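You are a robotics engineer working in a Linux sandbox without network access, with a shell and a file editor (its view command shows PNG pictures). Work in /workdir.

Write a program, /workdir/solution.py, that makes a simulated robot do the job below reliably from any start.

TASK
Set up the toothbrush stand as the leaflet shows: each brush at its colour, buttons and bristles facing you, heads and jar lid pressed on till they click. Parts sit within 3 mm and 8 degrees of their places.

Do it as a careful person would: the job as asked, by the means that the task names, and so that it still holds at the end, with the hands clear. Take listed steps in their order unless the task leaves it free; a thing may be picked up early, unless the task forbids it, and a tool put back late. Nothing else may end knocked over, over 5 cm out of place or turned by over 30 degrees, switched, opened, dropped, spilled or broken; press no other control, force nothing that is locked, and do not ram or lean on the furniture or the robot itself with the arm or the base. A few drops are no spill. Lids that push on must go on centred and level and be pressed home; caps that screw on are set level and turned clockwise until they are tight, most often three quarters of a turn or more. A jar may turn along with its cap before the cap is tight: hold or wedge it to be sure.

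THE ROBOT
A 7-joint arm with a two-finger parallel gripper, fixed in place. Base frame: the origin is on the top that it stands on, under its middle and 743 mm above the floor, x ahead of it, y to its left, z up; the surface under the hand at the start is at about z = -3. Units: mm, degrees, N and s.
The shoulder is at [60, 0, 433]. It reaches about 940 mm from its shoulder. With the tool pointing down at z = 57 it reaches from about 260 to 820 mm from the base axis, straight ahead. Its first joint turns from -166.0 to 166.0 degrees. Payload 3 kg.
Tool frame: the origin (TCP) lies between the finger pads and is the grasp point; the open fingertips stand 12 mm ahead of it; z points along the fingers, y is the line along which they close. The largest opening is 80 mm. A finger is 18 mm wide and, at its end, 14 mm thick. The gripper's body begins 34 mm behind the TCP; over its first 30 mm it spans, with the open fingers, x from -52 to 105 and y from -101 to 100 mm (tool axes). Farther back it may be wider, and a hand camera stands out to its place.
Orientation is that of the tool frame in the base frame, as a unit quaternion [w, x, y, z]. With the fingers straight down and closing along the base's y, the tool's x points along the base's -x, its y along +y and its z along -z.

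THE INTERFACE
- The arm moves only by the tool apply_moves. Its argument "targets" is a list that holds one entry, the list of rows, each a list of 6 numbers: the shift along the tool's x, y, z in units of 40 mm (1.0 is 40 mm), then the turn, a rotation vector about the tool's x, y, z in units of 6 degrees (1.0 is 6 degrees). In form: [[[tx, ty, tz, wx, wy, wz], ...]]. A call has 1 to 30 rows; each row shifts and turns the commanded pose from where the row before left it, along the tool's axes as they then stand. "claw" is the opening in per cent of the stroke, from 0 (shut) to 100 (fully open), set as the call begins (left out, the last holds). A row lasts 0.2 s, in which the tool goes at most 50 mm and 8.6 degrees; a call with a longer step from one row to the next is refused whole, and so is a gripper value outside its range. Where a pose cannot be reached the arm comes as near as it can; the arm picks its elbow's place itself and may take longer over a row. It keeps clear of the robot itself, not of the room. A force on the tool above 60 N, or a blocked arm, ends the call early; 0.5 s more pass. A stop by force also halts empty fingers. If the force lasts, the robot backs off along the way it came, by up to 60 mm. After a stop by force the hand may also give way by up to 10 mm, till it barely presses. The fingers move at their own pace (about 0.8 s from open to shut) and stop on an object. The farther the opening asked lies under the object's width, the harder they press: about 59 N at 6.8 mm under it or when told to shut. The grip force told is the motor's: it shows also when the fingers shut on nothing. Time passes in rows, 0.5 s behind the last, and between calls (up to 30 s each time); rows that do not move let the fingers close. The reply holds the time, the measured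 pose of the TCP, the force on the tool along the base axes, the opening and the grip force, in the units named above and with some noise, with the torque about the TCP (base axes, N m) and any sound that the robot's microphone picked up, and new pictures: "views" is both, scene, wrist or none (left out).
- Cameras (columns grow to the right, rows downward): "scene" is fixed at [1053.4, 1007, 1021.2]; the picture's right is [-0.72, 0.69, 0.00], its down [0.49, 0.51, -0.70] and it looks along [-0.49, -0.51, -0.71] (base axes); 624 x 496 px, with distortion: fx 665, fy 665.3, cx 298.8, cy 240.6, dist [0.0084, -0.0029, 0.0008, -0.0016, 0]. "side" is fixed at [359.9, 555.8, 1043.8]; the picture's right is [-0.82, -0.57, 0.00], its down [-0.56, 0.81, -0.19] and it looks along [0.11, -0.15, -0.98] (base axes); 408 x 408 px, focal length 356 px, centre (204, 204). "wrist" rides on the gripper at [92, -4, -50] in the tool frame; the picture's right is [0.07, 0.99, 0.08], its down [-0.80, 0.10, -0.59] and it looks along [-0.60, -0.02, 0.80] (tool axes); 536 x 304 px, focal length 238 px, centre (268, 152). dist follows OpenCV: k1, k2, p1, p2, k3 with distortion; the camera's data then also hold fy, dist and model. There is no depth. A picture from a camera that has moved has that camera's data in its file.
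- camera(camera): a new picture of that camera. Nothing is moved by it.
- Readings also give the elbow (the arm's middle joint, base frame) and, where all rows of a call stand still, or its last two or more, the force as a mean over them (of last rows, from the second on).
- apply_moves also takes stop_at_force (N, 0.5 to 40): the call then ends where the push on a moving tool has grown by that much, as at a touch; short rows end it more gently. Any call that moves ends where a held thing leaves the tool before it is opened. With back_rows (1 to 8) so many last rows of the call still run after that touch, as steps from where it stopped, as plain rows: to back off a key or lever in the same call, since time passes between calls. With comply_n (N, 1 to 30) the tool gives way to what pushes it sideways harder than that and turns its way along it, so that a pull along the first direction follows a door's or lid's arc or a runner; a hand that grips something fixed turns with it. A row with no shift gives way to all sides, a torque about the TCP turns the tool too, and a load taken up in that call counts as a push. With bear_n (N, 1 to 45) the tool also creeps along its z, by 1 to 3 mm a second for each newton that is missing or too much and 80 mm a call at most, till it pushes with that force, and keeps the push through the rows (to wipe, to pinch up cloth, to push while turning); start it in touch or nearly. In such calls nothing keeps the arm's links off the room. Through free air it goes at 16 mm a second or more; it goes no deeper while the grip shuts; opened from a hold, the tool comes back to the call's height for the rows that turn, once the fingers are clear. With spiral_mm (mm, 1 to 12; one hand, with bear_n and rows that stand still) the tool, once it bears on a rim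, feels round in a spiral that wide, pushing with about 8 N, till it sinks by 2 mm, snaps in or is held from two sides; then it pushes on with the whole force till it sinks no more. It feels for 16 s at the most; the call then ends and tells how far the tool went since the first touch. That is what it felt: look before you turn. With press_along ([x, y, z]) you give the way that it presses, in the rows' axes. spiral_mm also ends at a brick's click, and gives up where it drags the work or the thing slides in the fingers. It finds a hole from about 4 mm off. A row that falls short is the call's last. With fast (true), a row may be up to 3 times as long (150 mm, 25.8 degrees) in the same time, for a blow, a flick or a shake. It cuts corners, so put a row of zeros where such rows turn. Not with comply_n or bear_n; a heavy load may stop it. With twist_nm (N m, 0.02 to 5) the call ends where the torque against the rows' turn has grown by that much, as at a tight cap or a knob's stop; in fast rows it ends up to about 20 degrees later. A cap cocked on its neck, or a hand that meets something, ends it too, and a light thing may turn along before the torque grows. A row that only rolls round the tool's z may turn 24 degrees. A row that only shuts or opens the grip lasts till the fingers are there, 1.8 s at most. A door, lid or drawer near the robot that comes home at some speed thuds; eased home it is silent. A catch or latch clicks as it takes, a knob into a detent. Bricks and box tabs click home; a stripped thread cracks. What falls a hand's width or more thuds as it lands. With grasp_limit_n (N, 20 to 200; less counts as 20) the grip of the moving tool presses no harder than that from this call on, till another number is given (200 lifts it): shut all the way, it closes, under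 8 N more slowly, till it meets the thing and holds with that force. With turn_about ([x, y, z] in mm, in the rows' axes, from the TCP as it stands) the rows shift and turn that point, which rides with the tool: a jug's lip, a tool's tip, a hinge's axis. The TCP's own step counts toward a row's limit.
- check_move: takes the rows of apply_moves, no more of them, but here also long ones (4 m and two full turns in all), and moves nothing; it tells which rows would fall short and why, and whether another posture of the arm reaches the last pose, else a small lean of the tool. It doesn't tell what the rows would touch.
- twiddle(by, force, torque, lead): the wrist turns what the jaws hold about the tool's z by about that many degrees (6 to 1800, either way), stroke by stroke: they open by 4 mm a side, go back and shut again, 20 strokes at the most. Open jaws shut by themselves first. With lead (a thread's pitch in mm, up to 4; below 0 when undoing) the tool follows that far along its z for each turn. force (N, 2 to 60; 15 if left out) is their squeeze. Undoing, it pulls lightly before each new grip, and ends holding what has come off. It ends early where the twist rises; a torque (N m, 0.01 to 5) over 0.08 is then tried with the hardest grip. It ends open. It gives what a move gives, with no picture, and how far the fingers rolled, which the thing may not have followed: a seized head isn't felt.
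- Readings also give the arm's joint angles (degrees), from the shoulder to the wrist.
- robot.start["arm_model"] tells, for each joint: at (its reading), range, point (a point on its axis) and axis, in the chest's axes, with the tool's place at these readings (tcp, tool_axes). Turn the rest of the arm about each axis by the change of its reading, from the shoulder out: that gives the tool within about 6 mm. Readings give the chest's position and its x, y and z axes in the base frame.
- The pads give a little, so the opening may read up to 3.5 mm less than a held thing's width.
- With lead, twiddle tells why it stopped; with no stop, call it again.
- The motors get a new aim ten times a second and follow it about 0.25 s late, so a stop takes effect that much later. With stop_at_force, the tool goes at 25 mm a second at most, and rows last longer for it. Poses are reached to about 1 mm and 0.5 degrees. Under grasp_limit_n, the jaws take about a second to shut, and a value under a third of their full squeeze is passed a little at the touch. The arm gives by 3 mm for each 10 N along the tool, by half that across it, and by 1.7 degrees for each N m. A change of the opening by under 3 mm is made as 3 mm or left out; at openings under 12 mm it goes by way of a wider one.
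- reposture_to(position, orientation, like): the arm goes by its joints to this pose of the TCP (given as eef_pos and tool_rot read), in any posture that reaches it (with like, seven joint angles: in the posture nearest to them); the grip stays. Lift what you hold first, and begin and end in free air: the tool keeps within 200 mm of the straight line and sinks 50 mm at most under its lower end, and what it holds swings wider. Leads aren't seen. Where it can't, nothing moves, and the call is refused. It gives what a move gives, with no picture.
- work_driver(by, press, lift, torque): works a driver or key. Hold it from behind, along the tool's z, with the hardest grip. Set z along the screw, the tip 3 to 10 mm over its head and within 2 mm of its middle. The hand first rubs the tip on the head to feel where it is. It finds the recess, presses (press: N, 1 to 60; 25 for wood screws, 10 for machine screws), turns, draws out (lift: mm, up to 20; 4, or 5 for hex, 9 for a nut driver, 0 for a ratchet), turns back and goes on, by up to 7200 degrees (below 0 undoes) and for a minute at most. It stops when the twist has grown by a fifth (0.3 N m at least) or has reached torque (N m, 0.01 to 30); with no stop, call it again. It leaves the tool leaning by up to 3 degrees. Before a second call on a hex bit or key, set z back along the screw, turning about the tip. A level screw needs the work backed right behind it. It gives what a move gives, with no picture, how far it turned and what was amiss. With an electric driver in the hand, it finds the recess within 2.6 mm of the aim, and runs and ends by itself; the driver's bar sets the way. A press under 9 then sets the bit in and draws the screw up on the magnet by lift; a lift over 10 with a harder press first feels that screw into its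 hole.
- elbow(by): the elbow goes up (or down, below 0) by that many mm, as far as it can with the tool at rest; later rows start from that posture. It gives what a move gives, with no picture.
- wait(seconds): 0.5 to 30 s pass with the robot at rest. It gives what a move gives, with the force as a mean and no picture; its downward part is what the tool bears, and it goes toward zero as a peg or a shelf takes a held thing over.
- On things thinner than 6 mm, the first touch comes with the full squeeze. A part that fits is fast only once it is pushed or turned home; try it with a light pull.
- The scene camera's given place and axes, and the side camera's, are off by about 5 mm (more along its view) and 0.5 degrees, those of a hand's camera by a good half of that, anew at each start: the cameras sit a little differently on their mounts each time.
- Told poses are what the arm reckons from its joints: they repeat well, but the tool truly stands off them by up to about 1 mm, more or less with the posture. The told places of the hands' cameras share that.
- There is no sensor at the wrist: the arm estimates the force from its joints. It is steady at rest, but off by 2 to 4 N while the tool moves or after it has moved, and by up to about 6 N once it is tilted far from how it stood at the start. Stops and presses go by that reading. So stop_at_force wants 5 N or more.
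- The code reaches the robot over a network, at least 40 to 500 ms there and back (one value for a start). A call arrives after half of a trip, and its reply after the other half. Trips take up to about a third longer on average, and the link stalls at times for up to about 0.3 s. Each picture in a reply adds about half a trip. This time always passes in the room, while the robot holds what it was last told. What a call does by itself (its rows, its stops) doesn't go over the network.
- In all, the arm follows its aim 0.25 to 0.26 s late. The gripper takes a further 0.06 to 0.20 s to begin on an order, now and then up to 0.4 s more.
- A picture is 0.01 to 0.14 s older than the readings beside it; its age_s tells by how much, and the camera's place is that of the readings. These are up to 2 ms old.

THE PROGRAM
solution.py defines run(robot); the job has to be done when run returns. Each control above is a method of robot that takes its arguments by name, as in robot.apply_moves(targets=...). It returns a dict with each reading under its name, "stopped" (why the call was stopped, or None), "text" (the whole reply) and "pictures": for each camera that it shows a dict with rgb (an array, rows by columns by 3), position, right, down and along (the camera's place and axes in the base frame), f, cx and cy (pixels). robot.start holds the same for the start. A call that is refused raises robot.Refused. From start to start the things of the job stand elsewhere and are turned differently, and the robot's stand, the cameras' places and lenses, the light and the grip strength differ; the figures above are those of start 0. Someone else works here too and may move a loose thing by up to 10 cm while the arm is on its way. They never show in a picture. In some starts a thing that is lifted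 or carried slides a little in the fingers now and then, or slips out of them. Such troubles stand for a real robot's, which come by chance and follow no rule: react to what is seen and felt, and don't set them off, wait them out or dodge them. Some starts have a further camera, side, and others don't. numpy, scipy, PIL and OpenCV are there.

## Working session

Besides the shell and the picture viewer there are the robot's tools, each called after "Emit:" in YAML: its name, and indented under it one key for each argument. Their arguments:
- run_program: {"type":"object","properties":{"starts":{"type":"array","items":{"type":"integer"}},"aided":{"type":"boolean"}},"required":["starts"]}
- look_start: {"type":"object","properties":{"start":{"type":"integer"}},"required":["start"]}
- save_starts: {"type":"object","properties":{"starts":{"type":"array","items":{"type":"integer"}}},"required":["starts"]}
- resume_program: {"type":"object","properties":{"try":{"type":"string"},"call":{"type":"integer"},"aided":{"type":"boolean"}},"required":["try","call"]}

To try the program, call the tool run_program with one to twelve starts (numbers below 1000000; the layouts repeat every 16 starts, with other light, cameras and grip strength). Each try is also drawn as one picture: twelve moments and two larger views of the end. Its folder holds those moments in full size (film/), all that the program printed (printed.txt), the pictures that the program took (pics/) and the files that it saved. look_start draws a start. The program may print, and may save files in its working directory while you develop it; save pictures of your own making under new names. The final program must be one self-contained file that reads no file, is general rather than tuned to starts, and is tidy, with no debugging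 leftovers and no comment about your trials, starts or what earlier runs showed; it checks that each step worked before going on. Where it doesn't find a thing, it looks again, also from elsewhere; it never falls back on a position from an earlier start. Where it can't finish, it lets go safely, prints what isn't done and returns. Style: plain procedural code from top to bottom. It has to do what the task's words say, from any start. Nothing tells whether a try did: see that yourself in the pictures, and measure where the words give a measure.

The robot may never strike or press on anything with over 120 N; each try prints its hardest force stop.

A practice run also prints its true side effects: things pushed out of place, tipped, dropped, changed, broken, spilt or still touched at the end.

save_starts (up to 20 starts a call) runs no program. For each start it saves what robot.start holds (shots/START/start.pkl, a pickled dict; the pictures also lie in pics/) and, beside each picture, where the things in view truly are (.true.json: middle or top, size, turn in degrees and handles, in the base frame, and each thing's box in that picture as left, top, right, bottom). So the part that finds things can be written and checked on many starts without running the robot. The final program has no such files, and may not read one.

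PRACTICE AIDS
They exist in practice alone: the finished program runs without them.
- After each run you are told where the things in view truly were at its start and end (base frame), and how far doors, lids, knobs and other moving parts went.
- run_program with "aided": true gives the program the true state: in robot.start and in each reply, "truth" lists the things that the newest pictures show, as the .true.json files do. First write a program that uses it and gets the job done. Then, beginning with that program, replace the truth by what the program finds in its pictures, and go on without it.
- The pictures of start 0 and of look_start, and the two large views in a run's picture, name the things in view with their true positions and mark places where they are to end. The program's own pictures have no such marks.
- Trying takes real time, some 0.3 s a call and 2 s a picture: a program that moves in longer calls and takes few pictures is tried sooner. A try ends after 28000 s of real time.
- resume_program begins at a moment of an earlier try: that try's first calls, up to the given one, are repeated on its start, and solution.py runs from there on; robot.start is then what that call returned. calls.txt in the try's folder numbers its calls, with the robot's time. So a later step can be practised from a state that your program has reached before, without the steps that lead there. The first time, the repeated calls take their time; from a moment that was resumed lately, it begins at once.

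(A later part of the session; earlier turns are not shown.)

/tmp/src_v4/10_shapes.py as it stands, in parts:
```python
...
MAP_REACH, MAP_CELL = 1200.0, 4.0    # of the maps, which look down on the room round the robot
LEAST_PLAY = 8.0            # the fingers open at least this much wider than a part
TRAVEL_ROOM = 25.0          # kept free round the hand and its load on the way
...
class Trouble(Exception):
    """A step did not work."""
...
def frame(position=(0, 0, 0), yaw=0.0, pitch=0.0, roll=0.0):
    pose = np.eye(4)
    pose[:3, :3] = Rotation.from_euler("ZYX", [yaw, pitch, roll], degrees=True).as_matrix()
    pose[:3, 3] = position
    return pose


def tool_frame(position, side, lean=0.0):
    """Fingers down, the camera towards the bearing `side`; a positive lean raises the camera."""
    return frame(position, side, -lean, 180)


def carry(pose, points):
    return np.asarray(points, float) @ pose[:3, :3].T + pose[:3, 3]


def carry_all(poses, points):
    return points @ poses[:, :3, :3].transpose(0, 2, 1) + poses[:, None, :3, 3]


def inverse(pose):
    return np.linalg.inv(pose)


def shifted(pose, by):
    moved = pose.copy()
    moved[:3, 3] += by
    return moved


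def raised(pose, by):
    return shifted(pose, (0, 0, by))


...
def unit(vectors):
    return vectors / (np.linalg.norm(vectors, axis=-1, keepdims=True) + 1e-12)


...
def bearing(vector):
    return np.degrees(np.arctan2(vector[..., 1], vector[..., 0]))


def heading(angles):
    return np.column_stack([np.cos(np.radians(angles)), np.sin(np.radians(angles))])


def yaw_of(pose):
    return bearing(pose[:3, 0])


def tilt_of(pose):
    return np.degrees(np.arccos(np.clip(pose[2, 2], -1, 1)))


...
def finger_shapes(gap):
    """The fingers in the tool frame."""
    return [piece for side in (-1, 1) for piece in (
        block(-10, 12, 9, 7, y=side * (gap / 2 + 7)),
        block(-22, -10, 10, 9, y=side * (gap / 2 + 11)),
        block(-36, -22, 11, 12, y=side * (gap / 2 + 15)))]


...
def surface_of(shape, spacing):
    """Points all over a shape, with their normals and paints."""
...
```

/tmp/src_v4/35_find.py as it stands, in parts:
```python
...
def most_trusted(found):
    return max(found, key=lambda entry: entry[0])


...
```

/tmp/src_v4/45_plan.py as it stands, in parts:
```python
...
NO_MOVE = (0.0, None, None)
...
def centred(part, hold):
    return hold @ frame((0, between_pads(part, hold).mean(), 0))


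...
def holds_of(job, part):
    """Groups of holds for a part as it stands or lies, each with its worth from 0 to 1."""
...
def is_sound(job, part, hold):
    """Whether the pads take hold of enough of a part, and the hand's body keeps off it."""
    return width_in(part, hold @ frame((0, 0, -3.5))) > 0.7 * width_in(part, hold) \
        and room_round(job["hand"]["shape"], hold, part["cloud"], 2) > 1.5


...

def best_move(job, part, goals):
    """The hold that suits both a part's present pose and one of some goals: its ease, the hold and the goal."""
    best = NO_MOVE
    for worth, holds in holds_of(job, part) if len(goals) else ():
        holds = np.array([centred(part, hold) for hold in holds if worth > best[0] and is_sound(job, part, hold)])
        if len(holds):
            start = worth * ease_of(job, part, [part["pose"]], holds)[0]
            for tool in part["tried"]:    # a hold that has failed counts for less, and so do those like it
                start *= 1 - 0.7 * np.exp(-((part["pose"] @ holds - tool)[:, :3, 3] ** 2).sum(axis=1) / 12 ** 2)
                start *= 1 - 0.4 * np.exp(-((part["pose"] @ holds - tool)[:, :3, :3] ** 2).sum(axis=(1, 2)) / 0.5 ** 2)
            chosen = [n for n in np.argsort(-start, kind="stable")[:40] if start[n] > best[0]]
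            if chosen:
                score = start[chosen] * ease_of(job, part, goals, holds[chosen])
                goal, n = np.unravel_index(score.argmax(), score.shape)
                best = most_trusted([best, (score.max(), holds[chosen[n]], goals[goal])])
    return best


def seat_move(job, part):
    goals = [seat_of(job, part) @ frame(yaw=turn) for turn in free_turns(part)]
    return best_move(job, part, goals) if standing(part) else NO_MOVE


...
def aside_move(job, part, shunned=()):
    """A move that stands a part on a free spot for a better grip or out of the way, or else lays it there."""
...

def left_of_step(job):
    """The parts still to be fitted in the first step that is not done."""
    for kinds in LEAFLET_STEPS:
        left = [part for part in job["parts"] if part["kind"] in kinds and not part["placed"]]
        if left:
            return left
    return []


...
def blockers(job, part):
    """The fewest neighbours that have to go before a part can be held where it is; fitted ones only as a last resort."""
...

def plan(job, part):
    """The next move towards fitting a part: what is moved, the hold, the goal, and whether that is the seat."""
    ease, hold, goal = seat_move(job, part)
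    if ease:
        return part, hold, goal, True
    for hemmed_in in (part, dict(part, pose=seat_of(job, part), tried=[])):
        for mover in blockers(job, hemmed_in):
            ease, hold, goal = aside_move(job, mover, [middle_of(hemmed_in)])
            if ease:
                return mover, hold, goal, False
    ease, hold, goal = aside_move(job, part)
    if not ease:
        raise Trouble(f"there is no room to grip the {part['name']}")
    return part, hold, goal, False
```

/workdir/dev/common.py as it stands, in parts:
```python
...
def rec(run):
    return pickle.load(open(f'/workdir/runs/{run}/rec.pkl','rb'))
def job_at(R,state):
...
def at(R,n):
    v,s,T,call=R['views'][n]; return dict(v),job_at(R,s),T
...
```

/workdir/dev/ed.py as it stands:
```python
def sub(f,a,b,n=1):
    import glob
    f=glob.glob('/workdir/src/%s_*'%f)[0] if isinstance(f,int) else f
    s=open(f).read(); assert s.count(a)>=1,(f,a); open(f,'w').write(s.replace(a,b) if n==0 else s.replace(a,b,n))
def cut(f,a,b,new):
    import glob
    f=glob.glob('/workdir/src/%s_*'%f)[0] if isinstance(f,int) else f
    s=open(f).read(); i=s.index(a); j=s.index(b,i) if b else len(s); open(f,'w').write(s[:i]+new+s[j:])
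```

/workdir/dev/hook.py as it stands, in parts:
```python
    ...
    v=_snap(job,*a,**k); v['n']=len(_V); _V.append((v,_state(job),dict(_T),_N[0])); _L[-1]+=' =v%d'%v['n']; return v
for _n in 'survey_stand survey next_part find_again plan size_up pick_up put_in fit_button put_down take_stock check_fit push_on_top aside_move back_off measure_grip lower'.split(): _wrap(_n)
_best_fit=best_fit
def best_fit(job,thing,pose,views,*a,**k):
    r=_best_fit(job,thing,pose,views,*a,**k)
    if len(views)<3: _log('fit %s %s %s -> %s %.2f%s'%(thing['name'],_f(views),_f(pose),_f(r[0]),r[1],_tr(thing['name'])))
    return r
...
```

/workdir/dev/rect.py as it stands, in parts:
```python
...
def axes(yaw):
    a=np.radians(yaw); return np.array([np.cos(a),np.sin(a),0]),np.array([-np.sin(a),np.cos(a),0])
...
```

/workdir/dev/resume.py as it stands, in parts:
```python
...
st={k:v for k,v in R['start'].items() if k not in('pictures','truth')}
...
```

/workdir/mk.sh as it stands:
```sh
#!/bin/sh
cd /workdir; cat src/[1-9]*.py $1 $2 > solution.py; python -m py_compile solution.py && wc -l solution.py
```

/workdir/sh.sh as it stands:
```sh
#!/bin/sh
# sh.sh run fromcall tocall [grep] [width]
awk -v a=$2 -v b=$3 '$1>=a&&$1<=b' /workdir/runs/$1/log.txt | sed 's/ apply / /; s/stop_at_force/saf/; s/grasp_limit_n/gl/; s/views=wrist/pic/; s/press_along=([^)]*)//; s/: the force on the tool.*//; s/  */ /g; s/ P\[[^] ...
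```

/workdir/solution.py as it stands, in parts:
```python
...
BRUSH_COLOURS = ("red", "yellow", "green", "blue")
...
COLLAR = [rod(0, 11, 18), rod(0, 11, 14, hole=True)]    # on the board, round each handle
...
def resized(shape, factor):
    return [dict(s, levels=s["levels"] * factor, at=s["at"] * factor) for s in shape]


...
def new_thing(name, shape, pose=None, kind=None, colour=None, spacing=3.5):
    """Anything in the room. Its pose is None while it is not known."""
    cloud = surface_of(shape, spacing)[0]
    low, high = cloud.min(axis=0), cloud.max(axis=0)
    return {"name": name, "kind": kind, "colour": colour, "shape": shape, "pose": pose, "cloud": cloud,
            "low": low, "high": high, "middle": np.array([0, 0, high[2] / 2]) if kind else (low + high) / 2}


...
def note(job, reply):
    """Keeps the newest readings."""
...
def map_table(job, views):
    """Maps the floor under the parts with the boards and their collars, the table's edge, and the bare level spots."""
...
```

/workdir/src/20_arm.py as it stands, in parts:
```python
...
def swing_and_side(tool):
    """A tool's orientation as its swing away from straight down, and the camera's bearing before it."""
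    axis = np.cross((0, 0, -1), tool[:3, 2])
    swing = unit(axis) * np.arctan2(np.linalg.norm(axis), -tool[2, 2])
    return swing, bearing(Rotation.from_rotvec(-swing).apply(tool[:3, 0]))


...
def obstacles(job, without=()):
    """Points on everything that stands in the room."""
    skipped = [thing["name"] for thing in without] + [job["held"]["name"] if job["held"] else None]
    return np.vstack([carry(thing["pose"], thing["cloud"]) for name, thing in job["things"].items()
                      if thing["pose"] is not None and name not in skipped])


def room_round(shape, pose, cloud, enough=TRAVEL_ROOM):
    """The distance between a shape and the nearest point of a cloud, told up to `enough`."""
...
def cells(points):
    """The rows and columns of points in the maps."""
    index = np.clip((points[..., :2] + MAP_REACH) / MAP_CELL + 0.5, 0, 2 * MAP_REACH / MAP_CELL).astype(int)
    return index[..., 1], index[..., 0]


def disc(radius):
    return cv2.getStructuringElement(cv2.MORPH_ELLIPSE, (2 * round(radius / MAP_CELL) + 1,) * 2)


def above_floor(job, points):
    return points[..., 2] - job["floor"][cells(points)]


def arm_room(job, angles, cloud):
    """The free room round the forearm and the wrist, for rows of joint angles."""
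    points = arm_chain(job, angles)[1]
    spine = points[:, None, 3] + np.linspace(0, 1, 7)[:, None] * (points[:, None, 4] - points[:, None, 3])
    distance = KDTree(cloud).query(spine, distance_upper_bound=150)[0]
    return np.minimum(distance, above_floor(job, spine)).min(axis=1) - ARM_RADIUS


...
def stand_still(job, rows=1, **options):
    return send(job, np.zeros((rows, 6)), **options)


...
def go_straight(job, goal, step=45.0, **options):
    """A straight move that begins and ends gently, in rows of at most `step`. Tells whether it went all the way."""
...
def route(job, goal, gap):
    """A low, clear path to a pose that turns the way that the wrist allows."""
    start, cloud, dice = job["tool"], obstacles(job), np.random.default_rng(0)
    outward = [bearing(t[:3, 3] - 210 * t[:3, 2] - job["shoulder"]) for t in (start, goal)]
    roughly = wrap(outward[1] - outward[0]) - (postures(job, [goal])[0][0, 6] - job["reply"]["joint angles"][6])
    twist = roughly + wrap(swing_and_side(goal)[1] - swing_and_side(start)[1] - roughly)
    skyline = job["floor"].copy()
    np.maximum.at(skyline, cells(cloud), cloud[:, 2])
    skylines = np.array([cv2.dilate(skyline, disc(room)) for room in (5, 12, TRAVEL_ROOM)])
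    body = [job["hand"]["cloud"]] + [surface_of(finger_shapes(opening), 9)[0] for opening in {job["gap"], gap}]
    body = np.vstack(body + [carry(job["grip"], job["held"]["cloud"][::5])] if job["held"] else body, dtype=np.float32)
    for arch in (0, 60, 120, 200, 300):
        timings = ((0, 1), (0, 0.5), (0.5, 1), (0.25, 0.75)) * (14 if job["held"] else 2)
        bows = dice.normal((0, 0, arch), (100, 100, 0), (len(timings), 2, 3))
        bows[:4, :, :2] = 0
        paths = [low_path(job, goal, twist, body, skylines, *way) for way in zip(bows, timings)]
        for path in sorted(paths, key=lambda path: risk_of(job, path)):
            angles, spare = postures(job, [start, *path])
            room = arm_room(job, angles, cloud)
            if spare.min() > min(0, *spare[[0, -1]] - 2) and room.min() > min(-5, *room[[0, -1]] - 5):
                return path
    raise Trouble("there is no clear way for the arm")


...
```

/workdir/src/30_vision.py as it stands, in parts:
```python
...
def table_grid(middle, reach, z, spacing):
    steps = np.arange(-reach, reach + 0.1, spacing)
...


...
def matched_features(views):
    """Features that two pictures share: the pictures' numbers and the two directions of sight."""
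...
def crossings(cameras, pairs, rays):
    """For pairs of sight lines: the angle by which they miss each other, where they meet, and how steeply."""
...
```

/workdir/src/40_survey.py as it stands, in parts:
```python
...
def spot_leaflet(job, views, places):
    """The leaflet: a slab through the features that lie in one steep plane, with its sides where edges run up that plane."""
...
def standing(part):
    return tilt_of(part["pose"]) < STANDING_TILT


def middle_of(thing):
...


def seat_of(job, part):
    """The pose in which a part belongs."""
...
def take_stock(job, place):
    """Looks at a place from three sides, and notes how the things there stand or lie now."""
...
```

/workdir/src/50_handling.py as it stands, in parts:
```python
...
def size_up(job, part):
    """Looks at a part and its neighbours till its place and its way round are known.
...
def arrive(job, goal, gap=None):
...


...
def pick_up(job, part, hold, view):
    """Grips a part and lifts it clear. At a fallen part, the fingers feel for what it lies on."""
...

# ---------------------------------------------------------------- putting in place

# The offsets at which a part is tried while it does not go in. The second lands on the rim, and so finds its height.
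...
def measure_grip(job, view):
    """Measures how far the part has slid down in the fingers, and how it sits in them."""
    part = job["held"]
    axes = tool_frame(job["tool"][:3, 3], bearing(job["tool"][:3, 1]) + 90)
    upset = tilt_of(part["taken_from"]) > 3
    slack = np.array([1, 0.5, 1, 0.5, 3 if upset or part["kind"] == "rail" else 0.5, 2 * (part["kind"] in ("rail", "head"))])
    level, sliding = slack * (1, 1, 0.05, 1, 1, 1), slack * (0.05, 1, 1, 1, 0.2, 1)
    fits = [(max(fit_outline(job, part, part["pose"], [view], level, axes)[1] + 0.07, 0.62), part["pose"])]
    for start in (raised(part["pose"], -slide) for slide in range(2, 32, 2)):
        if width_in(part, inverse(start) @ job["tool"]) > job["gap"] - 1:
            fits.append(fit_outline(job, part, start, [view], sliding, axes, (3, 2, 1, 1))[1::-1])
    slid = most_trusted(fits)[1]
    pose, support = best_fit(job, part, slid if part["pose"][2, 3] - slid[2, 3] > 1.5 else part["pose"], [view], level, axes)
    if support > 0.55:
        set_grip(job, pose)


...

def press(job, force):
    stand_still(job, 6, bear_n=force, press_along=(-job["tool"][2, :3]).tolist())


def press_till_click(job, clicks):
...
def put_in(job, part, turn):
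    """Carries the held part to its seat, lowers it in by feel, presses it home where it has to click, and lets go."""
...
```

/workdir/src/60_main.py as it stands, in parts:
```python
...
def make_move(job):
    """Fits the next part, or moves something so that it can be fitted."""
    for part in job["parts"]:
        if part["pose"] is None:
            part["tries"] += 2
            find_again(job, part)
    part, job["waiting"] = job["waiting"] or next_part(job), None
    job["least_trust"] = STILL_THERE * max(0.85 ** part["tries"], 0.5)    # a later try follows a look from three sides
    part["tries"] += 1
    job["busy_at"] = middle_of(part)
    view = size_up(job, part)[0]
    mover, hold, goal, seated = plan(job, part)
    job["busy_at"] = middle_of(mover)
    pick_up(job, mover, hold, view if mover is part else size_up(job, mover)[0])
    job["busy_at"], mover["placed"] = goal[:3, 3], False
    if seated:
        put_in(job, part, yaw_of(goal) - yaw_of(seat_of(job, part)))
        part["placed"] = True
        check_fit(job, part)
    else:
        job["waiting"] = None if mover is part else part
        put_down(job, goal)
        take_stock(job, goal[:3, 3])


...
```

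```bash
cd /workdir && cat > /tmp/e.py <<'E'
exec(open('/workdir/dev/ed.py').read())
sub(50,'''    pose, support = best_fit(job, part, slid if part["pose"][2, 3] - slid[2, 3] > 1.5 else part["pose"], [view], level, axes)
    if support > 0.55:
''','''    start = slid if part["pose"][2, 3] - slid[2, 3] > 1.5 else part["pose"]
    pose, support = best_fit(job, part, start, [view], level, axes)
    nearer = (pose - start)[:3, 3] @ axes[:3, 0]
    if part["kind"] not in ("rail", "head") and not upset and abs(nearer) < 4:    # one picture tells distance poorly
        pose = shifted(pose, -0.7 * nearer * axes[:3, 0])
    if support > 0.55:
''')
sub(50,'''def press(job, force):
    stand_still(job, 6, bear_n=force, press_along=(-job["tool"][2, :3]).tolist())
''','''def press(job, force):
    """Presses straight down, allowing for the arm giving twice as much along the tool as across it."""
    stand_still(job, 6, bear_n=force, press_along=unit(-job["tool"][2, :3] * (1, 1, 2)).tolist())
''')
sub(50,'''# ---------------------------------------------------------------- putting in place
''','''def sweep(job, part, touch, goal):
    """Pushes or draws a part towards a pose with the fingertips."""
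    tool = part["pose"] @ touch
    part["tried"].append(tool)
    arrive(job, raised(tool, 45), LEAST_PLAY / 2)
    if not go_straight(job, raised(tool, 5), 4, stop_at_force=6):
        raise Trouble(f"the fingers met something at the {part['name']}")
    go_straight(job, raised(tool, -3), 1.5, stop_at_force=6)
    go_straight(job, shifted(job["tool"], (goal - part["pose"])[:3, 3]), 4, stop_at_force=12)
    go_straight(job, raised(job["tool"], 45), 12)


# ---------------------------------------------------------------- putting in place
''')
sub(45,'''def best_move(job, part, goals):
    """The hold that suits both a part's present pose and one of some goals: its ease, the hold and the goal."""
    best = NO_MOVE
    for worth, holds in holds_of(job, part) if len(goals) else ():
        holds = np.array([centred(part, hold) for hold in holds if worth > best[0] and is_sound(job, part, hold)])
''','''def best_move(job, part, goals, touches=None):
    """The hold or touch that suits both a part's present pose and one of some goals: its ease, itself and the goal."""
    best = NO_MOVE
    for worth, holds in touches or holds_of(job, part):
        holds = holds if len(goals) and worth > best[0] else []
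        holds = np.array(holds if touches else [centred(part, hold) for hold in holds if is_sound(job, part, hold)])
''')
sub(45,'''def left_of_step(job):''','''def touches_of(part, way):
    """Groups of tool poses for moving a part along a way: the fingertips behind it, on its shoulder or on its top."""
    points, fingers = carry(part["pose"], part["cloud"]), surface_of(finger_shapes(LEAST_PLAY / 2), 3)[0]
    for depth, share, lean in product((9, 5, 2, 0), (0.45, 0.25, 0.7), (0, 25, -25, 45)):
        apart = points - carry(part["pose"], 2 * share * part["middle"])
        near = points[np.hypot(np.cross(apart, way)[:, 2], apart @ way * (depth == 0)) < 9]
        if len(near):
            height = near[:, 2].max() - depth
            near, tools = near[near[:, 2] > height - 0.5], []
            for tool in (tool_frame((0, 0, 0), bearing(way) + side, lean) for side in range(0, 360, 15)):
                tips = carry(tool, fingers)
                tips = tips[tips[:, 2] < tips[:, 2].min() + depth + 1]
                place = near.mean(axis=0) - tips.mean(axis=0)
                place += way * ((near @ way).min() - ((tips + place) @ way).max()) * (depth > 0)
                tools.append(shifted(tool, (*place[:2], height + 0.5 - tips[:, 2].min())))
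            yield (0.3 + depth / 13) * (1 - abs(share - 0.45)) * (1 - abs(lean) / 150), inverse(part["pose"]) @ tools


def sweep_move(job, part):
    """A move that sweeps a low, hemmed-in part along the ground to where there is more room to grip it."""
    heights = carry(part["pose"], part["cloud"])[:, 2]
    ground = table_grid(middle_of(part), 240, 0, MAP_CELL).reshape(-1, 3)
    ground[:, 2] = job["floor"][cells(ground)]
    cloud = np.vstack([obstacles(job, [part]), ground])
    cloud = cloud[cloud[:, 2] > heights.min() + 4]
    goals = []
    for angle in bearing(part["pose"][:3, 2]) + np.arange(0, 360, 22.5) if np.ptp(heights) < 60 else ():
        way = frame(yaw=angle)[:3, 0]
        poses = [shifted(part["pose"], length * way) for length in range(0, 91, 6)]
        room = np.array([room_round(part["shape"], pose, cloud, 60) for pose in poses])
        free = np.cumprod((room > min(room[0], 1) - 2) & (job["inland"][cells(carry_all(np.array(poses), part["middle"][None]))][:, 0] > 70))
        end = ((room + 10 + np.arange(len(poses))) * free).argmax()
        if end > 2:
            grip = best_move(job, dict(part, pose=poses[end]), [poses[end]])[0]
            goals.append((grip + (room[end] + 10) / 300, way, poses[end]))
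    best = NO_MOVE
    for gain, way, goal in sorted(goals, key=lambda entry: -entry[0]):
        if gain > best[0]:
            ease, touch, _ = best_move(job, part, [goal], touches_of(part, way))
            best = most_trusted([best, (gain * ease ** 0.5, touch, goal)])
    return best


def left_of_step(job):''')
cut(45,'def plan(job, part):','ZZZ','') if 0 else None
s=open('/workdir/src/45_plan.py').read()
s=s[:s.index('def plan(job, part):')]+'''def plan(job, part):
    """The next move towards fitting a part: its sort, what is moved, the hold and the goal."""
    ease, hold, goal = seat_move(job, part)
    if ease:
        return "fit", part, hold, goal
    for hemmed_in in (part, dict(part, pose=seat_of(job, part), tried=[])):
        for mover in blockers(job, hemmed_in):
            ease, hold, goal = sweep_move(job, part) if mover["placed"] and hemmed_in is part else NO_MOVE
            if ease > 0.1:
                return "sweep", part, hold, goal
            ease, hold, goal = aside_move(job, mover, [middle_of(hemmed_in)])
            if ease:
                return "aside", mover, hold, goal
    sort, (ease, hold, goal) = "aside", aside_move(job, part)
    if ease < 0.02:
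        swept = sweep_move(job, part)
        if swept[0] > 10 * ease:
            sort, (ease, hold, goal) = "sweep", swept
    if not ease:
        raise Trouble(f"there is no room to grip the {part['name']}")
    return sort, part, hold, goal
'''
open('/workdir/src/45_plan.py','w').write(s)
s=open('/workdir/src/60_main.py').read()
s=s[:s.index('    mover, hold, goal, seated = plan')]+'''    sort, mover, hold, goal = plan(job, part)
    job["busy_at"] = middle_of(mover)
    if sort == "sweep":
        sweep(job, part, hold, goal)
        take_stock(job, carry(goal, part["middle"]))
        return
    pick_up(job, mover, hold, view if mover is part else size_up(job, mover)[0])
    job["busy_at"], mover["placed"] = goal[:3, 3], False
    if sort == "fit":
'''+s[s.index('        put_in(job, part, yaw_of'):]
open('/workdir/src/60_main.py','w').write(s)
E
python /tmp/e.py; sed -i "s/put_down take_stock/put_down sweep sweep_move take_stock/" dev/hook.py; cat > /tmp/a.py <<'E'
exec(open('/workdir/dev/common.py').read())
for run,name,call in (('019_start63','blue handle',130),('017_start35','yellow handle',118),('017_start38','timer',345)):
    R=rec(run); st=[s for s in R['states'] if s[0]=='plan' and s[1]==name and (call is None or s[2]==call)][-1]; job=job_at(R,st[3]); p=job['things'][name]
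    for i in range(4):
        t=time.time()
        try: s,m,h,g=plan(job,p)
        except Trouble as e: print(e,round(time.time()-t)); break
        S=inverse(job['things']['stand']['pose']); tool=S@m['pose']@h
        print(run,s,m['name'],carry(S,middle_of(m)),'tool',tool[:3,3],tool[2,:3],round(swing_and_side(tool)[1]),'->',carry(S@g,m['middle']),round(tilt_of(g)),round(time.time()-t)); m['pose']=g; m['placed']=False
        if m is p and s!='sweep': break
E
python /tmp/a.py; cat dev/drops.py | tail -32; grep -n -i 'left\|slip' runs/019_start63/calls.txt | head -3; sed -n 119,122p runs/019_start63/calls.txt | cut -c1-150
```

```text
019_start63 sweep blue handle [-225.4   141.95   12.36] tool [-311.76  134.95   33.88] [ 0.71 -0.   -0.71] 93 -> [-135.5   146.3    12.36] 91 19
019_start63 sweep blue handle [-135.5   146.3    12.36] tool [-145.07  145.31   38.51] [ 0.  0. -1.] -95 -> [-125.26  124.59   12.36] 91 48
019_start63 sweep blue handle [-125.26  124.59   12.36] tool [-213.43  119.66   31.03] [ 0.  0. -1.] -102 -> [-35.36 128.94  12.36] 91 18
019_start63 sweep blue handle [-35.36 128.94  12.36] tool [ -8.31 128.13  40.08] [ 0.42  0.   -0.91] -42 -> [ 54.53 133.28  12.36] 91 30
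017_start35 sweep yellow handle [-153.26   35.62   11.92] tool [-154.1   -47.57   31.29] [ 0. -0. -1.] 179 -> [-152.77   77.62   11.92] 93 14
017_start35 aside yellow handle [-152.77   77.62   11.92] tool [-152.52   97.97   18.89] [ 0.18  0.   -0.98] -91 -> [-406.63   90.66   12.59] 90 7
there is no room to grip the timer 17


_follow=follow; _DR={}
def follow(job,path,**o):
    if not _DR:
        rng=np.random.default_rng(int(abs(np.sum(job['robot'].start['pictures']['scene']['position']))*10)+_SEED)
        _DR['rng']=rng
        for k in rng.choice(_KINDS,_COUNT,replace=False): _DR[k.rstrip('2')+('2' if k.rstrip('2') in _DR else '')]=rng.uniform(.15,.95)
    p=job['held']; k=p and next((k for k in (p['kind'],p['kind']+'2') if k in _DR),None)
    if k and p['tries']==1 and np.linalg.norm(path[-1][:2,3]-job['tool'][:2,3])>90 and (len(left_of_step(job))==1 or p['kind'] not in('handle','head') or _DR['rng'].random()<.4):
        n=max(int(len(path)*_DR.pop(k))-1,1); _follow(job,path[:n],**o); print('DROP',p['name'],p['pose'][:3,3].round())
        _follow(job,[job['tool']@inverse(path[n-1])@q for q in path[n:n+2]],claw=min(100,(job['gap']+14)/.8)); stand_still(job,3)
    return _follow(job,path,**o)
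_SEED=1; _COUNT=3; _KINDS='handle handle2 head head2 tube timer jar lid'.split()
119 303.6 s apply_moves
120 305.0 s apply_moves
121 307.1 s apply_moves
122 310.4 s apply_moves
```

```bash
cd /workdir && cat > /tmp/e.py <<'E'
exec(open('/workdir/dev/ed.py').read())
sub(20,'''def arm_room(job, angles, cloud):''','''def skyline_of(job, cloud, room):
    """A map of the highest point within some room round each place."""
    skyline = job["floor"].copy()
    np.maximum.at(skyline, cells(cloud), cloud[:, 2])
    return cv2.dilate(skyline, disc(room))


def arm_room(job, angles, cloud):''')
sub(20,'''    skyline = job["floor"].copy()
    np.maximum.at(skyline, cells(cloud), cloud[:, 2])
    skylines = np.array([cv2.dilate(skyline, disc(room)) for room in (5, 12, TRAVEL_ROOM)])
''','''    skylines = np.array([skyline_of(job, cloud, room) for room in (5, 12, TRAVEL_ROOM)])
''')
s=open('/workdir/src/45_plan.py').read()
s=s[:s.index('def sweep_move(')]+'''def sweep_move(job, part):
    """A move that sweeps a low, hemmed-in part along the ground to where it can be gripped, or is less crowded."""
    heights, middle, cloud = carry(part["pose"], part["cloud"])[:, 2], middle_of(part), obstacles(job, [part])
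    ground = table_grid(middle, 360, 0, MAP_CELL).reshape(-1, 3)
    ground[:, 2] = job["floor"][cells(ground)]
    walls = np.clip(skyline_of(job, cloud, 12)[cells(ground)] - middle[2], 0, 100)
    cloud = np.vstack([cloud, ground])
    cloud = cloud[cloud[:, 2] > heights.min() + 4]

    def crowding(place):
        return walls @ np.exp(-((ground - place)[:, :2] ** 2).sum(axis=1) / 130 ** 2) + 1000

    goals, lengths = [], np.arange(0, 91, 6)
    for angle in bearing(part["pose"][:3, 2]) + np.arange(0, 360, 22.5) if np.ptp(heights) < 60 else ():
        shifts = np.outer(lengths, frame(yaw=angle)[:3, 0])
        room = np.array([room_round(part["shape"], shifted(part["pose"], shift), cloud, 40) for shift in shifts])
        free = np.cumprod((room > min(room[0], 1) - 3) & (job["inland"][cells(middle + shifts)] > 70))
        end = ((room + 10 + lengths / 6) * free).argmax()
        if lengths[end] > 15:
            goal = shifted(part["pose"], shifts[end])
            gain = 0.3 * (1 - crowding(middle + shifts[end]) / crowding(middle)) + (room[end] - room[0] + 3) / 200
            goals.append((gain + best_move(job, dict(part, pose=goal), [goal])[0], unit(shifts[end]), goal))
    best = NO_MOVE
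    for gain, way, goal in sorted(goals, key=lambda entry: -entry[0]):
        if gain > best[0]:
            ease, touch, _ = best_move(job, part, [goal], touches_of(part, way))
            best = most_trusted([best, (gain * ease ** 0.4, touch, goal)])
    return best


'''+s[s.index('def left_of_step('):]
open('/workdir/src/45_plan.py','w').write(s)
E
python /tmp/e.py; cat >> dev/common.py <<'E'
def fix_leaflet(R,job):
    V=[dict(x[0]) for x in R['views'][:5] if x[0]['on_hand']]
    pairs,rays=matched_features(V); miss,places,st=crossings(np.array([v['pose'] for v in V]),pairs,rays)
    job['things']['leaflet']=spot_leaflet(job,V,places[(np.abs(miss)*238<.7)&(st>.15)])
E
python /tmp/a.py > /tmp/o0 & sed "s/p=job\['things'\]\[name\]/p=job['things'][name]; fix_leaflet(R,job)/" /tmp/a.py > /tmp/a2.py; python /tmp/a2.py; wait; cat /tmp/o0
```

```text
019_start63 aside blue handle [-225.4   141.95   12.36] tool [-244.44  141.03   20.57] [ 0.23  0.   -0.97] 3 -> [-262.04   69.39   23.62] 90 13
017_start35 sweep yellow handle [-153.26   35.62   11.92] tool [-153.08   25.72   40.97] [ 0.42 -0.   -0.91] 74 -> [-154.33  -54.37   11.92] 93 15
017_start35 aside yellow head [-209.02 -112.18   44.88] tool [-208.59 -116.04   65.09] [ 0.   -0.01 -1.  ] 7 -> [-406.63   90.66   35.65] 0 3
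017_start35 aside red head [-236.71 -113.57   44.84] tool [-239.76 -116.02   65.04] [-0.17  0.01 -0.99] 128 -> [-260.84 -167.94   45.28] 0 2
017_start35 aside yellow handle [-154.33  -54.37   11.92] tool [-155.01 -111.67   22.39] [ 0.21 -0.   -0.98] 89 -> [ -57.27 -173.46   12.59] 90 5
there is no room to grip the timer 17
019_start63 sweep blue handle [-225.4   141.95   12.36] tool [-310.8   156.69   37.57] [ 0.71 -0.   -0.71] 85 -> [-140.68  111.57   12.36] 91 17
019_start63 sweep blue handle [-140.68  111.57   12.36] tool [-227.15  106.72   31.03] [ 0.  0. -1.] -87 -> [-50.79 115.91  12.36] 91 25
019_start63 sweep blue handle [-50.79 115.91  12.36] tool [-135.22   91.92   33.31] [ 0.42  0.   -0.91] -110 -> [-23.66 128.72  12.36] 91 39
019_start63 sweep blue handle [-23.66 128.72  12.36] tool [  1.82 129.34  37.4 ] [-0. -0. -1.] 48 -> [ 66.24 133.06  12.36] 91 26
017_start35 sweep yellow handle [-153.26   35.62   11.92] tool [-153.08   25.72   40.97] [ 0.42 -0.   -0.91] 74 -> [-154.33  -54.37   11.92] 93 16
017_start35 aside yellow head [-209.02 -112.18   44.88] tool [-208.59 -116.04   65.09] [ 0.   -0.01 -1.  ] 7 -> [-406.63   90.66   35.65] 0 3
017_start35 aside red head [-236.71 -113.57   44.84] tool [-239.76 -116.02   65.04] [-0.17  0.01 -0.99] 128 -> [-260.84 -167.94   45.28] 0 2
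017_start35 aside yellow handle [-154.33  -54.37   11.92] tool [-155.01 -111.67   22.39] [ 0.21 -0.   -0.98] 89 -> [ -57.27 -173.46   12.59] 90 5
there is no room to grip the timer 17
```

```bash
cd /workdir && cat > dev/mkresume.py <<'E'
# usage: mkresume.py run call  -> dev/resume.py restoring the make_move state at that call
exec(open('/workdir/dev/common.py').read())
import zlib,base64
R=rec(sys.argv[1]); st=[s for s in R['states'] if s[0]=='make_move' and s[2]<=int(sys.argv[2])][-1]; job=job_at(R,st[3]); fix_leaflet(R,job)
if not any('collar' in n for n in job['things']):
    j0=job_at(R,R['states'][0][3]); j0['floor']=job['floor']; map_table(j0,[dict(x[0]) for x in R['views'][:14] if x[0]['on_hand']]); job['spots']=j0['spots']
    for c in BRUSH_COLOURS: job['things'][c+' collar']=new_thing(c+' collar',resized(COLLAR,job['size']),j0['things'][c+' handle']['pose'])
print('resume at call',st[2]); del job['robot']
for p in job['parts']: p['tries']=min(p['tries'],1)
S={k:R['start'][k] for k in ('arm_model','chest position')}
open('/workdir/dev/resume.py','w').write('''
import zlib as _z,base64 as _b
def survey(job):
    j,S=_pk.loads(_z.decompress(_b.b64decode(%r))); job.update(j); job['robot'].start.update(S); note(job,job['robot'].start)
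'''%base64.b64encode(zlib.compress(pickle.dumps((job,S)))))
E
python dev/mkresume.py 017_start35 118; ./mk.sh dev/hook.py dev/resume.py; ls -la solution.py
```

```text
2081 solution.py
-rw-r--r-- 1 agent agent 109566 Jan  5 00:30 solution.pyTraceback (most recent call last):
  File "/workdir/dev/mkresume.py", line 4, in <module>
    R=rec(sys.argv[1]); st=[s for s in R['states'] if s[0]=='make_move' and s[2]<=int(sys.argv[2])][-1]; job=job_at(R,st[3]); fix_leaflet(R,job)
                           ~~~~~~~~~~~~~~~~~~~~~~~~~~~~~~~~~~~~~~~~~~~~~~~~~~~~~~~~~~~~~~~~~~~~~~~~^^^^
IndexError: list index out of range
```

```bash
cd /workdir && sed -i "s/s\[0\]=='make_move'/s[0]=='plan'/" dev/mkresume.py && python dev/mkresume.py 017_start35 118; ./mk.sh dev/hook.py dev/resume.py; ls -la solution.py
```

```text
resume at call 118
2061 solution.py
-rw-r--r-- 1 agent agent 381131 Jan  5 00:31 solution.py
```

Emit:
resume_program:
  try: "017_start35"
  call: 118
  aided: true

```text
start 35: the program ran to its end; ended at 1114 s after 328 calls; force stops 0; side effects: none; picture: runs/020_start35/film.png
truly, at the start (base frame, mm): toothbrush stand middle [559.0, 130.0, 11.0], turned 137.0 degrees; white brush rail middle [374.0, 304.0, 10.0], turned 61.0 degrees; red toothbrush handle middle [780.0, -8.0, 70.0], turned 143.0 degrees; red toothbrush head middle [812.0, 50.0, 38.0], turned 81.0 degrees; yellow toothbrush handle middle [745.0, 35.0, 70.0], turned 48.0 degrees; yellow toothbrush head middle [789.0, 70.0, 38.0], turned 142.0 degrees; green toothbrush handle middle [815.0, -51.0, 70.0], turned -105.0 degrees; green toothbrush head middle [862.0, -18.0, 38.0], turned 148.0 degrees; blue toothbrush handle middle [849.0, -93.0, 70.0], turned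 153.0 degrees; blue toothbrush head middle [898.0, -31.0, 38.0], turned 166.0 degrees; teal rinsing cup middle [220.0, 354.0, 38.0], turned -44.0 degrees; pink toothpaste tube middle [264.0, 325.0, 55.0], turned -101.0 degrees; orange sand timer middle [245.0, 438.0, 36.0], turned -84.0 degrees; white floss pick jar middle [294.0, 387.0, 22.0], turned 112.0 degrees; bamboo jar lid middle [278.0, 471.0, 10.0], turned 117.0 degrees; brush stand leaflet middle [425.0, -79.0, 125.0], turned 134.0 degrees
truly, at the end (base frame, mm): toothbrush stand middle [559.0, 130.0, 11.0], turned 137.0 degrees; white brush rail middle [535.0, 105.0, 17.0], turned 137.0 degrees; red toothbrush handle middle [596.0, 44.0, 77.0], turned 137.0 degrees; red toothbrush head middle [597.0, 45.0, 164.0], turned 137.0 degrees; yellow toothbrush handle middle [554.0, 84.0, 77.0], turned 139.0 degrees; yellow toothbrush head middle [555.0, 85.0, 164.0], turned 137.0 degrees; green toothbrush handle middle [512.0, 122.0, 77.0], turned 136.0 degrees; green toothbrush head middle [514.0, 123.0, 164.0], turned 137.0 degrees; blue toothbrush handle middle [471.0, 162.0, 77.0], turned 133.0 degrees; blue toothbrush head middle [473.0, 164.0, 164.0], turned 138.0 degrees; teal rinsing cup middle [646.0, 91.0, 45.0], turned 162.0 degrees; pink toothpaste tube middle [597.0, 137.0, 63.0], turned -42.0 degrees; orange sand timer middle [559.0, 174.0, 44.0], turned -108.0 degrees; white floss pick jar middle [515.0, 214.0, 29.0], turned -171.0 degrees; bamboo jar lid middle [515.0, 214.0, 51.0], turned 154.0 degrees; brush stand leaflet middle [425.0, -79.0, 125.0], turned 134.0 degrees
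The stand is set up.
WORST xy,z,yaw,tilt [1.1 2.  4.  0. ] rail [0.6 2.  0.  0. ] cup [0.3 2.  0.  0. ] tube [0.6 2.  1.  0. ] timer [1.1 2.  0.  0. ]
calls 328 pics 67 cpu 102
```

```bash
cd /workdir && ./sh.sh 020_start35 0 70 '/plan|sweep|search yel|again yellow han' 200 | head -16; ./sh.sh 020_start35 3 10 ' \. ' ; ./sh.sh 020_start35 0 400 'bear_n=[1-4][0-9]|/plan -> .fit (lid|.* head)|plan (lid|.* head).*fit' 110
```

```text
 3 sweep_move yellow handle P[693.0 46.7 7.3 y-43.3 t92.7] -> (0.10 P[-7.5 27.6 56.2 y131.2 t63.2] P[755.5 111.4 7.3 y-43.3 t92.7]) TRUE[646 -2 -13 y-44 t91] 4s
 3 /plan -> (sweep yellow handle P[-7.5 27.6 56.2 y131.2 t63.2] P[755.5 111.4 7.3 y-43.3 t92.7]) TRUE[646 -2 -13 y-44 t91] 15s
 3 sweep yellow handle P[-7.5 27.6 56.2 y131.2 t63.2] P[755.5 111.4 7.3 y-43.3 t92.7] P[693.0 46.7 7.3 y-43.3 t92.7]
 8 /sweep -> None TRUE[706 58 -13 y-44 t91]
 15 again yellow handle (v1 v2 v3) -> (0.24 P[694.1 45.3 5.2 y-44.3 t92.0]) TRUE[706 58 -13 y-44 t91]
 15 search yellow handle 3 views (280) -> (0.12 P[703.3 76.8 1.8 y24.7 t0.0]) TRUE[706 58 -13 y-44 t91]
 15 search yellow handle 3 views (280 True) -> (0.81 P[752.7 105.9 4.5 y133.9 t90.1]) TRUE[706 58 -13 y-44 t91]
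 18 sweep_move yellow handle P[752.6 106.0 4.5 y-44.0 t90.1] -> (0.40 P[-3.1 23.3 125.6 y-172.7 t89.9] P[815.2 170.7 4.5 y-44.0 t90.1]) TRUE[706 58 -13 y-44 t91] 4s
 18 /plan -> (sweep yellow handle P[-3.1 23.3 125.6 y-172.7 t89.9] P[815.2 170.7 4.5 y-44.0 t90.1]) TRUE[706 58 -13 y-44 t91] 16s
 18 sweep yellow handle P[-3.1 23.3 125.6 y-172.7 t89.9] P[815.2 170.7 4.5 y-44.0 t90.1] P[752.6 106.0 4.5 y-44.0 t90.1]
 24 /sweep -> None TRUE[769 124 -13 y-44 t91]
 31 again yellow handle (v5 v6 v7) -> (0.22 P[753.1 106.4 4.1 y-43.7 t88.6]) TRUE[769 124 -13 y-44 t91]
 31 search yellow handle 3 views (280) -> (0.11 P[786.0 145.2 -7.6 y12.0 t0.0]) TRUE[769 124 -13 y-44 t91]
 31 search yellow handle 3 views (280 True) -> (0.82 P[815.6 171.2 3.9 y114.7 t90.5]) TRUE[769 124 -13 y-44 t91]
 33 /plan -> (aside yellow handle P[-0.6 7.9 50.0 y94.3 t82.5] P[777.7 109.6 4.8 y-150.0 t90.0]) TRUE[769 124 -13 y-44 t91] 5s
 55 again yellow handle (v11 v12 v13) -> (0.77 P[777.9 109.0 4.4 y-150.4 t90.7]) TRUE[744 169 -13 y-151 t91]
 3 . n1 pic p[641.1 -9.1 212.8] F[-1.1 -1.4 -0.2] gap80.1 g0 q[ 17 24 -18 124 33 30 101] =v0
 4 . n28 claw=5.00 p[652.2 5.5 78.2] F[-0.2 -1.3 -1.8] gap3.9 g0 
 5 . n12 saf=6 p[652.9 5.8 37.8] F[ 1.4 -0.1 -0.1] gap3.9 g0 
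 6 . n7 saf=6 p[653.1 5.9 31.2] F[0.3 0.1 3.5] gap3.9 g0 
 7 . n24 saf=12 p[715.2 70. 31.2] F[-1.6 -1.1 3.4] gap3.9 g0 
 8 . n5 p[714.7 69.4 75.1] F[-0.7 0.5 -2.3] gap3.9 g0 
 9 . n15  p[753. -2.8 239.6] F[ 0.6 -0.1 -0.8] gap79.5 g0 
 10 . n1 pic p[753. -2.9 239.3] F[ 0.3 0.1 -0.6] gap79.5 g0 q[ -23 44 27 87 -14 58 -119] =v1
 125 plan yellow head P[787.9 67.6 1.3 y139.5 t0.3] -> (fit yellow head T[0.0 -3.8 56.0 s0.0 l0.0] P[552.4 82.
 138 . n6 bear_n=14 p[556.1 85.1 187. ] F[-0.7 1. 12.9] gap12.9 g65 
 139 . n6 bear_n=22 p[557.2 85.5 182.9] F[-2.5 0.5 21.7] gap12.9 g65 heard: snap
 146 plan red head P[809.3 49.8 1.5 y85.2 t0.5] -> (fit red head T[-0.0 -3.8 56.0 s180.0 l0.0] P[594.9 42.5 12
 160 . n6 bear_n=14 p[599.6 45.6 188.5] F[-1.2 0.5 13.7] gap12.9 g65 
 161 . n6 bear_n=22 p[600.4 45.5 184.1] F[-3.2 0.4 22.2] gap12.9 g66 heard: snap
 167 plan green head P[862.2 -22.3 1.5 y146.6 t1.3] -> (fit green head T[0.0 -3.8 56.0 s0.0 l10.0] P[511.6 120
 181 . n6 bear_n=14 p[517.8 122.1 188.9] F[-0.5 0.4 12.5] gap12.9 g65 
 182 . n6 bear_n=22 p[519.3 122.3 184.3] F[-1.7 -0.2 21.2] gap12.9 g65 heard: snap
 189 plan blue head P[897.5 -35.6 1.7 y169.7 t1.8] -> (fit blue head T[-0.0 -4.0 62.8 s180.0 l28.0] P[471.7 16
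 202 . n6 bear_n=14 p[477.7 162.8 190.9] F[-2.5 0.3 15.7] gap12.9 g65 heard: snap
 296 plan lid P[278.8 470.7 1.9 y0.0 t0.0] -> (fit lid T[-0.0 0.0 19.1 s70.0 l10.0] P[515.5 213.0 42.6 y36.7 t
 311 . n6 bear_n=14 p[515.3 214.2 63.9] F[-0.1 -0.2 13.9] gap39.8 g65 
 312 . n6 bear_n=22 p[515.8 214.7 63.7] F[-1.3 -2. 22. ] gap40.0 g64 
 313 . n6 bear_n=30 p[516.2 214.8 63.3] F[-4.5 -1.6 30.3] gap40.0 g65 
 314 . n6 bear_n=38 p[515.8 214.8 62.5] F[-6.9 -2.1 36.9] gap40.0 g64 heard: snap
```

```bash
cd /workdir && cat dev/t_mc.py; sed -n 1,40p dev/t_plan.py
```

```text
# planning Monte Carlo for fallen parts: t_mc.py kind seed count
__name__='x'; exec(open('/workdir/dev/t_plan.py').read())
def settle_on(job,p,xy,head,spin):
    c=obstacles(job,[p]); c=c[np.hypot(*(c[:,:2]-xy).T)<90]; best=None
    for tilt in range(66,115,3):
        q=frame((*xy,0),head,tilt)@frame(-p['middle'],spin); q=raised(q,job['table']-carry(q,p['cloud'])[:,2].min())
        for h in np.arange(60,-1,-1.):
            if room_round(p['shape'],raised(q,h),c,1)<.3: break
        q=raised(q,h); z=carry(q,p['middle'])[2]
        if best is None or z<best[0]: best=z,q
    return best
def case(kind,seed):
    rng=np.random.default_rng(seed); n=rng.choice([i for i in range(16) if i!=10]); job=true_job('/workdir/shots/%d/start.pkl'%n)
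    k=[i for i,s in enumerate(LEAFLET_STEPS) if kind in s][0]; same=[p for p in job['parts'] if p['kind'] in LEAFLET_STEPS[k]]; p=rng.choice([q for q in same if q['kind']==kind])
    for q in job['parts']:
        if any(q['kind'] in s for s in LEAFLET_STEPS[:k]) or (q['kind'] in LEAFLET_STEPS[k] and q is not p and rng.random()<.5): q['pose']=seat_of(job,q); q['placed']=True
    while True:
        xy=seat_of(job,p)[:2,3]+rng.normal(0,70,2); z,q=settle_on(job,p,xy,rng.uniform(0,360),rng.choice([0,90,180,270,rng.uniform(0,360)]))
        if z<job['table']+45 and ('leaflet' not in job['things'] or carry(inverse(job['things']['leaflet']['pose']),carry(q,p['middle']))[1]<0): break
    p['pose']=q; return job,p,n
if len(sys.argv)>3:
  for seed in range(int(sys.argv[2]),int(sys.argv[2])+int(sys.argv[3])):
    job,p,n=case(sys.argv[1],seed); t=time.time(); m=inverse(job['things']['stand']['pose'])@p['pose']; e,h,g=aside_move(job,p)
    print(seed,'L%d'%n,carry(m,p['middle']).round(),'dir%4.0f'%bearing(m[:3,2]),'NONE' if not e else '%.3f %s %s'%(e,'up' if tilt_of(g)<5 else 'lay','end'*int(abs(h[2,1])>.9)),'%.0fs'%(time.time()-t),flush=True)
exec(open('/workdir/dev/common.py').read())
import json
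def true_job(f,seed=None):
    st=pickle.load(open(f,'rb')); job=new_job(types.SimpleNamespace(start=st)); T={}
    for g in glob.glob(os.path.dirname(f)+'/pics/*.true.json'):
        j=json.load(open(g))
        for t in (j if isinstance(j,list) else j['things']): T[t['name']]=t
    S=tpose(T,'stand'); job['size']=np.ptp(T[TN['red handle']]['foot_top_z'])/SHAFT_TOP; job['table']=job['floor'][:]=S[2,3]
    job['things']['stand']=new_thing('stand',resized(SHAPES['stand'],job['size']),S,'stand'); job['holes']=dict(zip(BRUSH_COLOURS,HOLES_X))
    parts=new_parts(job)
    for p in parts: p['pose']=tpose(T,p['name'])
    if seed is not None:
        rng=np.random.default_rng(seed); job['holes']=dict(zip(BRUSH_COLOURS,rng.permutation(HOLES_X)))
        for p in parts:
            if p['kind']!='rail': p['pose']=p['pose']@frame(yaw=rng.uniform(0,360))
    job['parts']=parts; L=T[[n for n in T if 'leaflet' in n][0]] if any('leaflet' in n for n in T) else None
    if L: job['things']['leaflet']=new_thing('leaflet',[block(0,310,215,2)],frame((*L['centre'][:2],job['table']),L['yaw'])@frame((0,-97,0),0,0,-30),spacing=10)
    job['inland']=job['floor']*0+150
    job['spots']=carry(frame(S[:3,3],L['yaw'] if L else yaw_of(S)),np.array([(x,y,0) for x in range(-400,401,24) for y in range(-100,130,24)]))
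    return job
if __name__=='__main__':
  for f in sorted(glob.glob('/workdir/shots/*/start.pkl'),key=lambda f:int(f.split('/')[-2]))[int(sys.argv[1])::2]:
    n=int(f.split('/')[-2]); job=true_job(f,int(sys.argv[2])+n if len(sys.argv)>2 else None); parts=job['parts']; o=[]; t=time.time()
    while any(not p['placed'] for p in parts):
        p=next_part(job); p['tries']+=1; seat=seat_of(job,p); e=seat_move(job,p)[0]
        try: m,hold,goal,seated=plan(job,p)
        except Trouble: o.append(p['name']+':NONE'); p['pose']=seat; p['placed']=True; continue
        c=obstacles(job,[p])
        if not seated: o.append('%s:park %s;'%(p['name'],m['name']))
        elif e<.3: o.append('%s %.2f l%d %d,%d;'%(p['name'][0]+p['kind']+('%d'%round(yaw_of(hold)) if p['kind'] in('head','tube') else '%d'%hold[0,3] if p['kind']=='rail' else ''),e,np.degrees(np.arcsin(hold[2,0])).round(),*[room_round(job['hand']['shape'],q@hold,c) for q in (p['pose'],goal)]))
        m['pose']=goal; p['placed']=seated or p['tries']>4
    print(n,round(time.time()-t),' '.join(o),flush=True)
```

```bash
cd /workdir && sed -i "s/try: m,hold,goal,seated=plan(job,p)/try: sort,m,hold,goal=plan(job,p); seated=sort=='fit'/" dev/t_plan.py && cat > dev/t_mc2.py <<'E'
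# natural-drop planning Monte Carlo: t_mc2.py first count step
exec(open('/workdir/dev/common.py').read())
RUNS=[os.path.basename(os.path.dirname(f)) for f in sorted(glob.glob('/workdir/runs/01[89]_*/rec.pkl')) if '61' not in f and '63' not in f]
def clear(job,p,q,c): return min(room_round(p['shape'],q,c,1),above_floor(job,carry(q,p['cloud'][::3])).min()+.3)
def settle_on(job,p,xy,head,spin,tilts):
    c=obstacles(job,[p]); c=c[np.hypot(*(c[:,:2]-xy).T)<150]; best=None
    for tilt in tilts:
        q=frame((*xy,0),head,tilt)@frame(-p['middle'],spin); q=raised(q,job['table']-carry(q,p['cloud'])[:,2].min())
        for h in np.arange(46,-1,-1.):
            if clear(job,p,raised(q,h),c)<.3: break
        q=raised(q,h); z=carry(q,p['middle'])[2]
        if best is None or z<best[0]: best=z,q,h
    return best[1:]
def case(seed):
    rng=np.random.default_rng(seed); run=rng.choice(RUNS); R=rec(run); S=[s for s in R['states'] if s[0]=='put_in']; st=S[rng.integers(len(S))]
    job=job_at(R,st[3]); fix_leaflet(R,job); p=job['held']; vw=[v for v in R['views'] if v[3]>st[2]][0][0]
    path=route(job,vw['tool'],job['gap']); job['held']=None; p['tried']=[]; p['tries']=1; fl=job['floor']; job['floor']=cv2.erode(fl,disc(4))
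    while True:
        k=rng.integers(len(path)); q=path[k]@job['grip']; head=rng.uniform(0,360); xy=q[:2,3]+(path[k]-path[max(k-1,0)])[:2,3]*.6
        up=p['kind'] in('lid','rail') or p['kind'] in('jar','cup') and rng.random()<.7
        xy=xy+rng.normal(0,30 if p['kind']=='head' else 12,2)+(0 if up else heading([head])[0]*p['middle'][2])
        q,h=settle_on(job,p,xy,yaw_of(q) if p['kind']=='rail' else head,0 if up else rng.choice([0,90,180,270,rng.uniform(0,360)]),range(-15,16,3) if up else range(66,115,3))
        if h<34 and carry(inverse(job['things']['leaflet']['pose']),carry(q,p['middle']))[1]<0: break
    if not up and p['kind'] in('handle','timer','jar') and abs(tilt_of(q)-90)<2:
        c=obstacles(job,[p]); way=frame(yaw=head+rng.choice([90,-90]))[:3,0]*3
        for i in range(int(rng.exponential(25))):
            if clear(job,p,raised(shifted(q,way),2),c)<0 or job['inland'][cells(q[:3,3]+way)]<40: break
            q=shifted(q,way)
        q,h=settle_on(job,p,carry(q,p['middle'])[:2],head,rng.uniform(0,360),range(75,106,3))
    p['pose']=q; job['floor']=fl; return job,p,run
if __name__=='__main__':
  for seed in map(int,sys.argv[2:]) if sys.argv[1]=='l' else range(*map(int,sys.argv[1:])):
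    try: job,p,run=case(seed)
    except Trouble: continue
    t=time.time(); m=inverse(job['things']['stand']['pose'])@p['pose']; o=[]; s=None
    for i in range(9):
        try: s,mv,h,g=plan(job,p)
        except Trouble: break
        o.append(s[0]+('' if mv is p else ':'+mv['kind']+'!'*mv['placed'])+'_'*int(tilt_of(g)>20 and s=='aside')); mv['pose']=g; mv['placed']=False
        if s=='sweep': p['pose']=settle_on(job,p,carry(g,p['middle'])[:2],*( (yaw_of(g),0,range(-15,16,3)) if standing(p) else (bearing(g[:3,2]),180-bearing(g[2]),range(66,115,3))))[0]
        if s=='fit': break
    print(seed,'ok' if s=='fit' else 'FAIL',run[-2:],p['kind'],carry(m,p['middle']).round(),'dir%.0f'%bearing(m[:3,2]),' '.join(o),'%.0fs'%(time.time()-t),flush=True)
E
(python dev/t_mc2.py 0 120 2 > /tmp/m0 2>&1 &); (python dev/t_mc2.py 1 120 2 > /tmp/m1 2>&1 &); sleep 570; cat /tmp/m0 /tmp/m1 | grep -c ok; cat /tmp/m0 /tmp/m1 | grep -v ' ok '
```

```text
103
14 FAIL 51 jar [159. -66.  21.] dir116 a_ a_ a_ a_ a_ a_ a_ a_ a_ 61s
44 FAIL 56 handle [-23.  81.  24.] dir1 s a_ a_ a_ a_ a_ a_ a_ a_ 77s
108 FAIL 48 timer [ 355. -198.   21.] dir21 a_ a_ a_ a_ a_ a_ a_ a_ a_ 52s
7 FAIL 62 head [73. 81. 25.] dir127  50s
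45 FAIL 62 head [16. 19. 35.] dir107  41s
81 FAIL 48 head [-367.    7.   34.] dir122 a:head s a_ a_ a_ a_ a_ a_ a_ 84s
```

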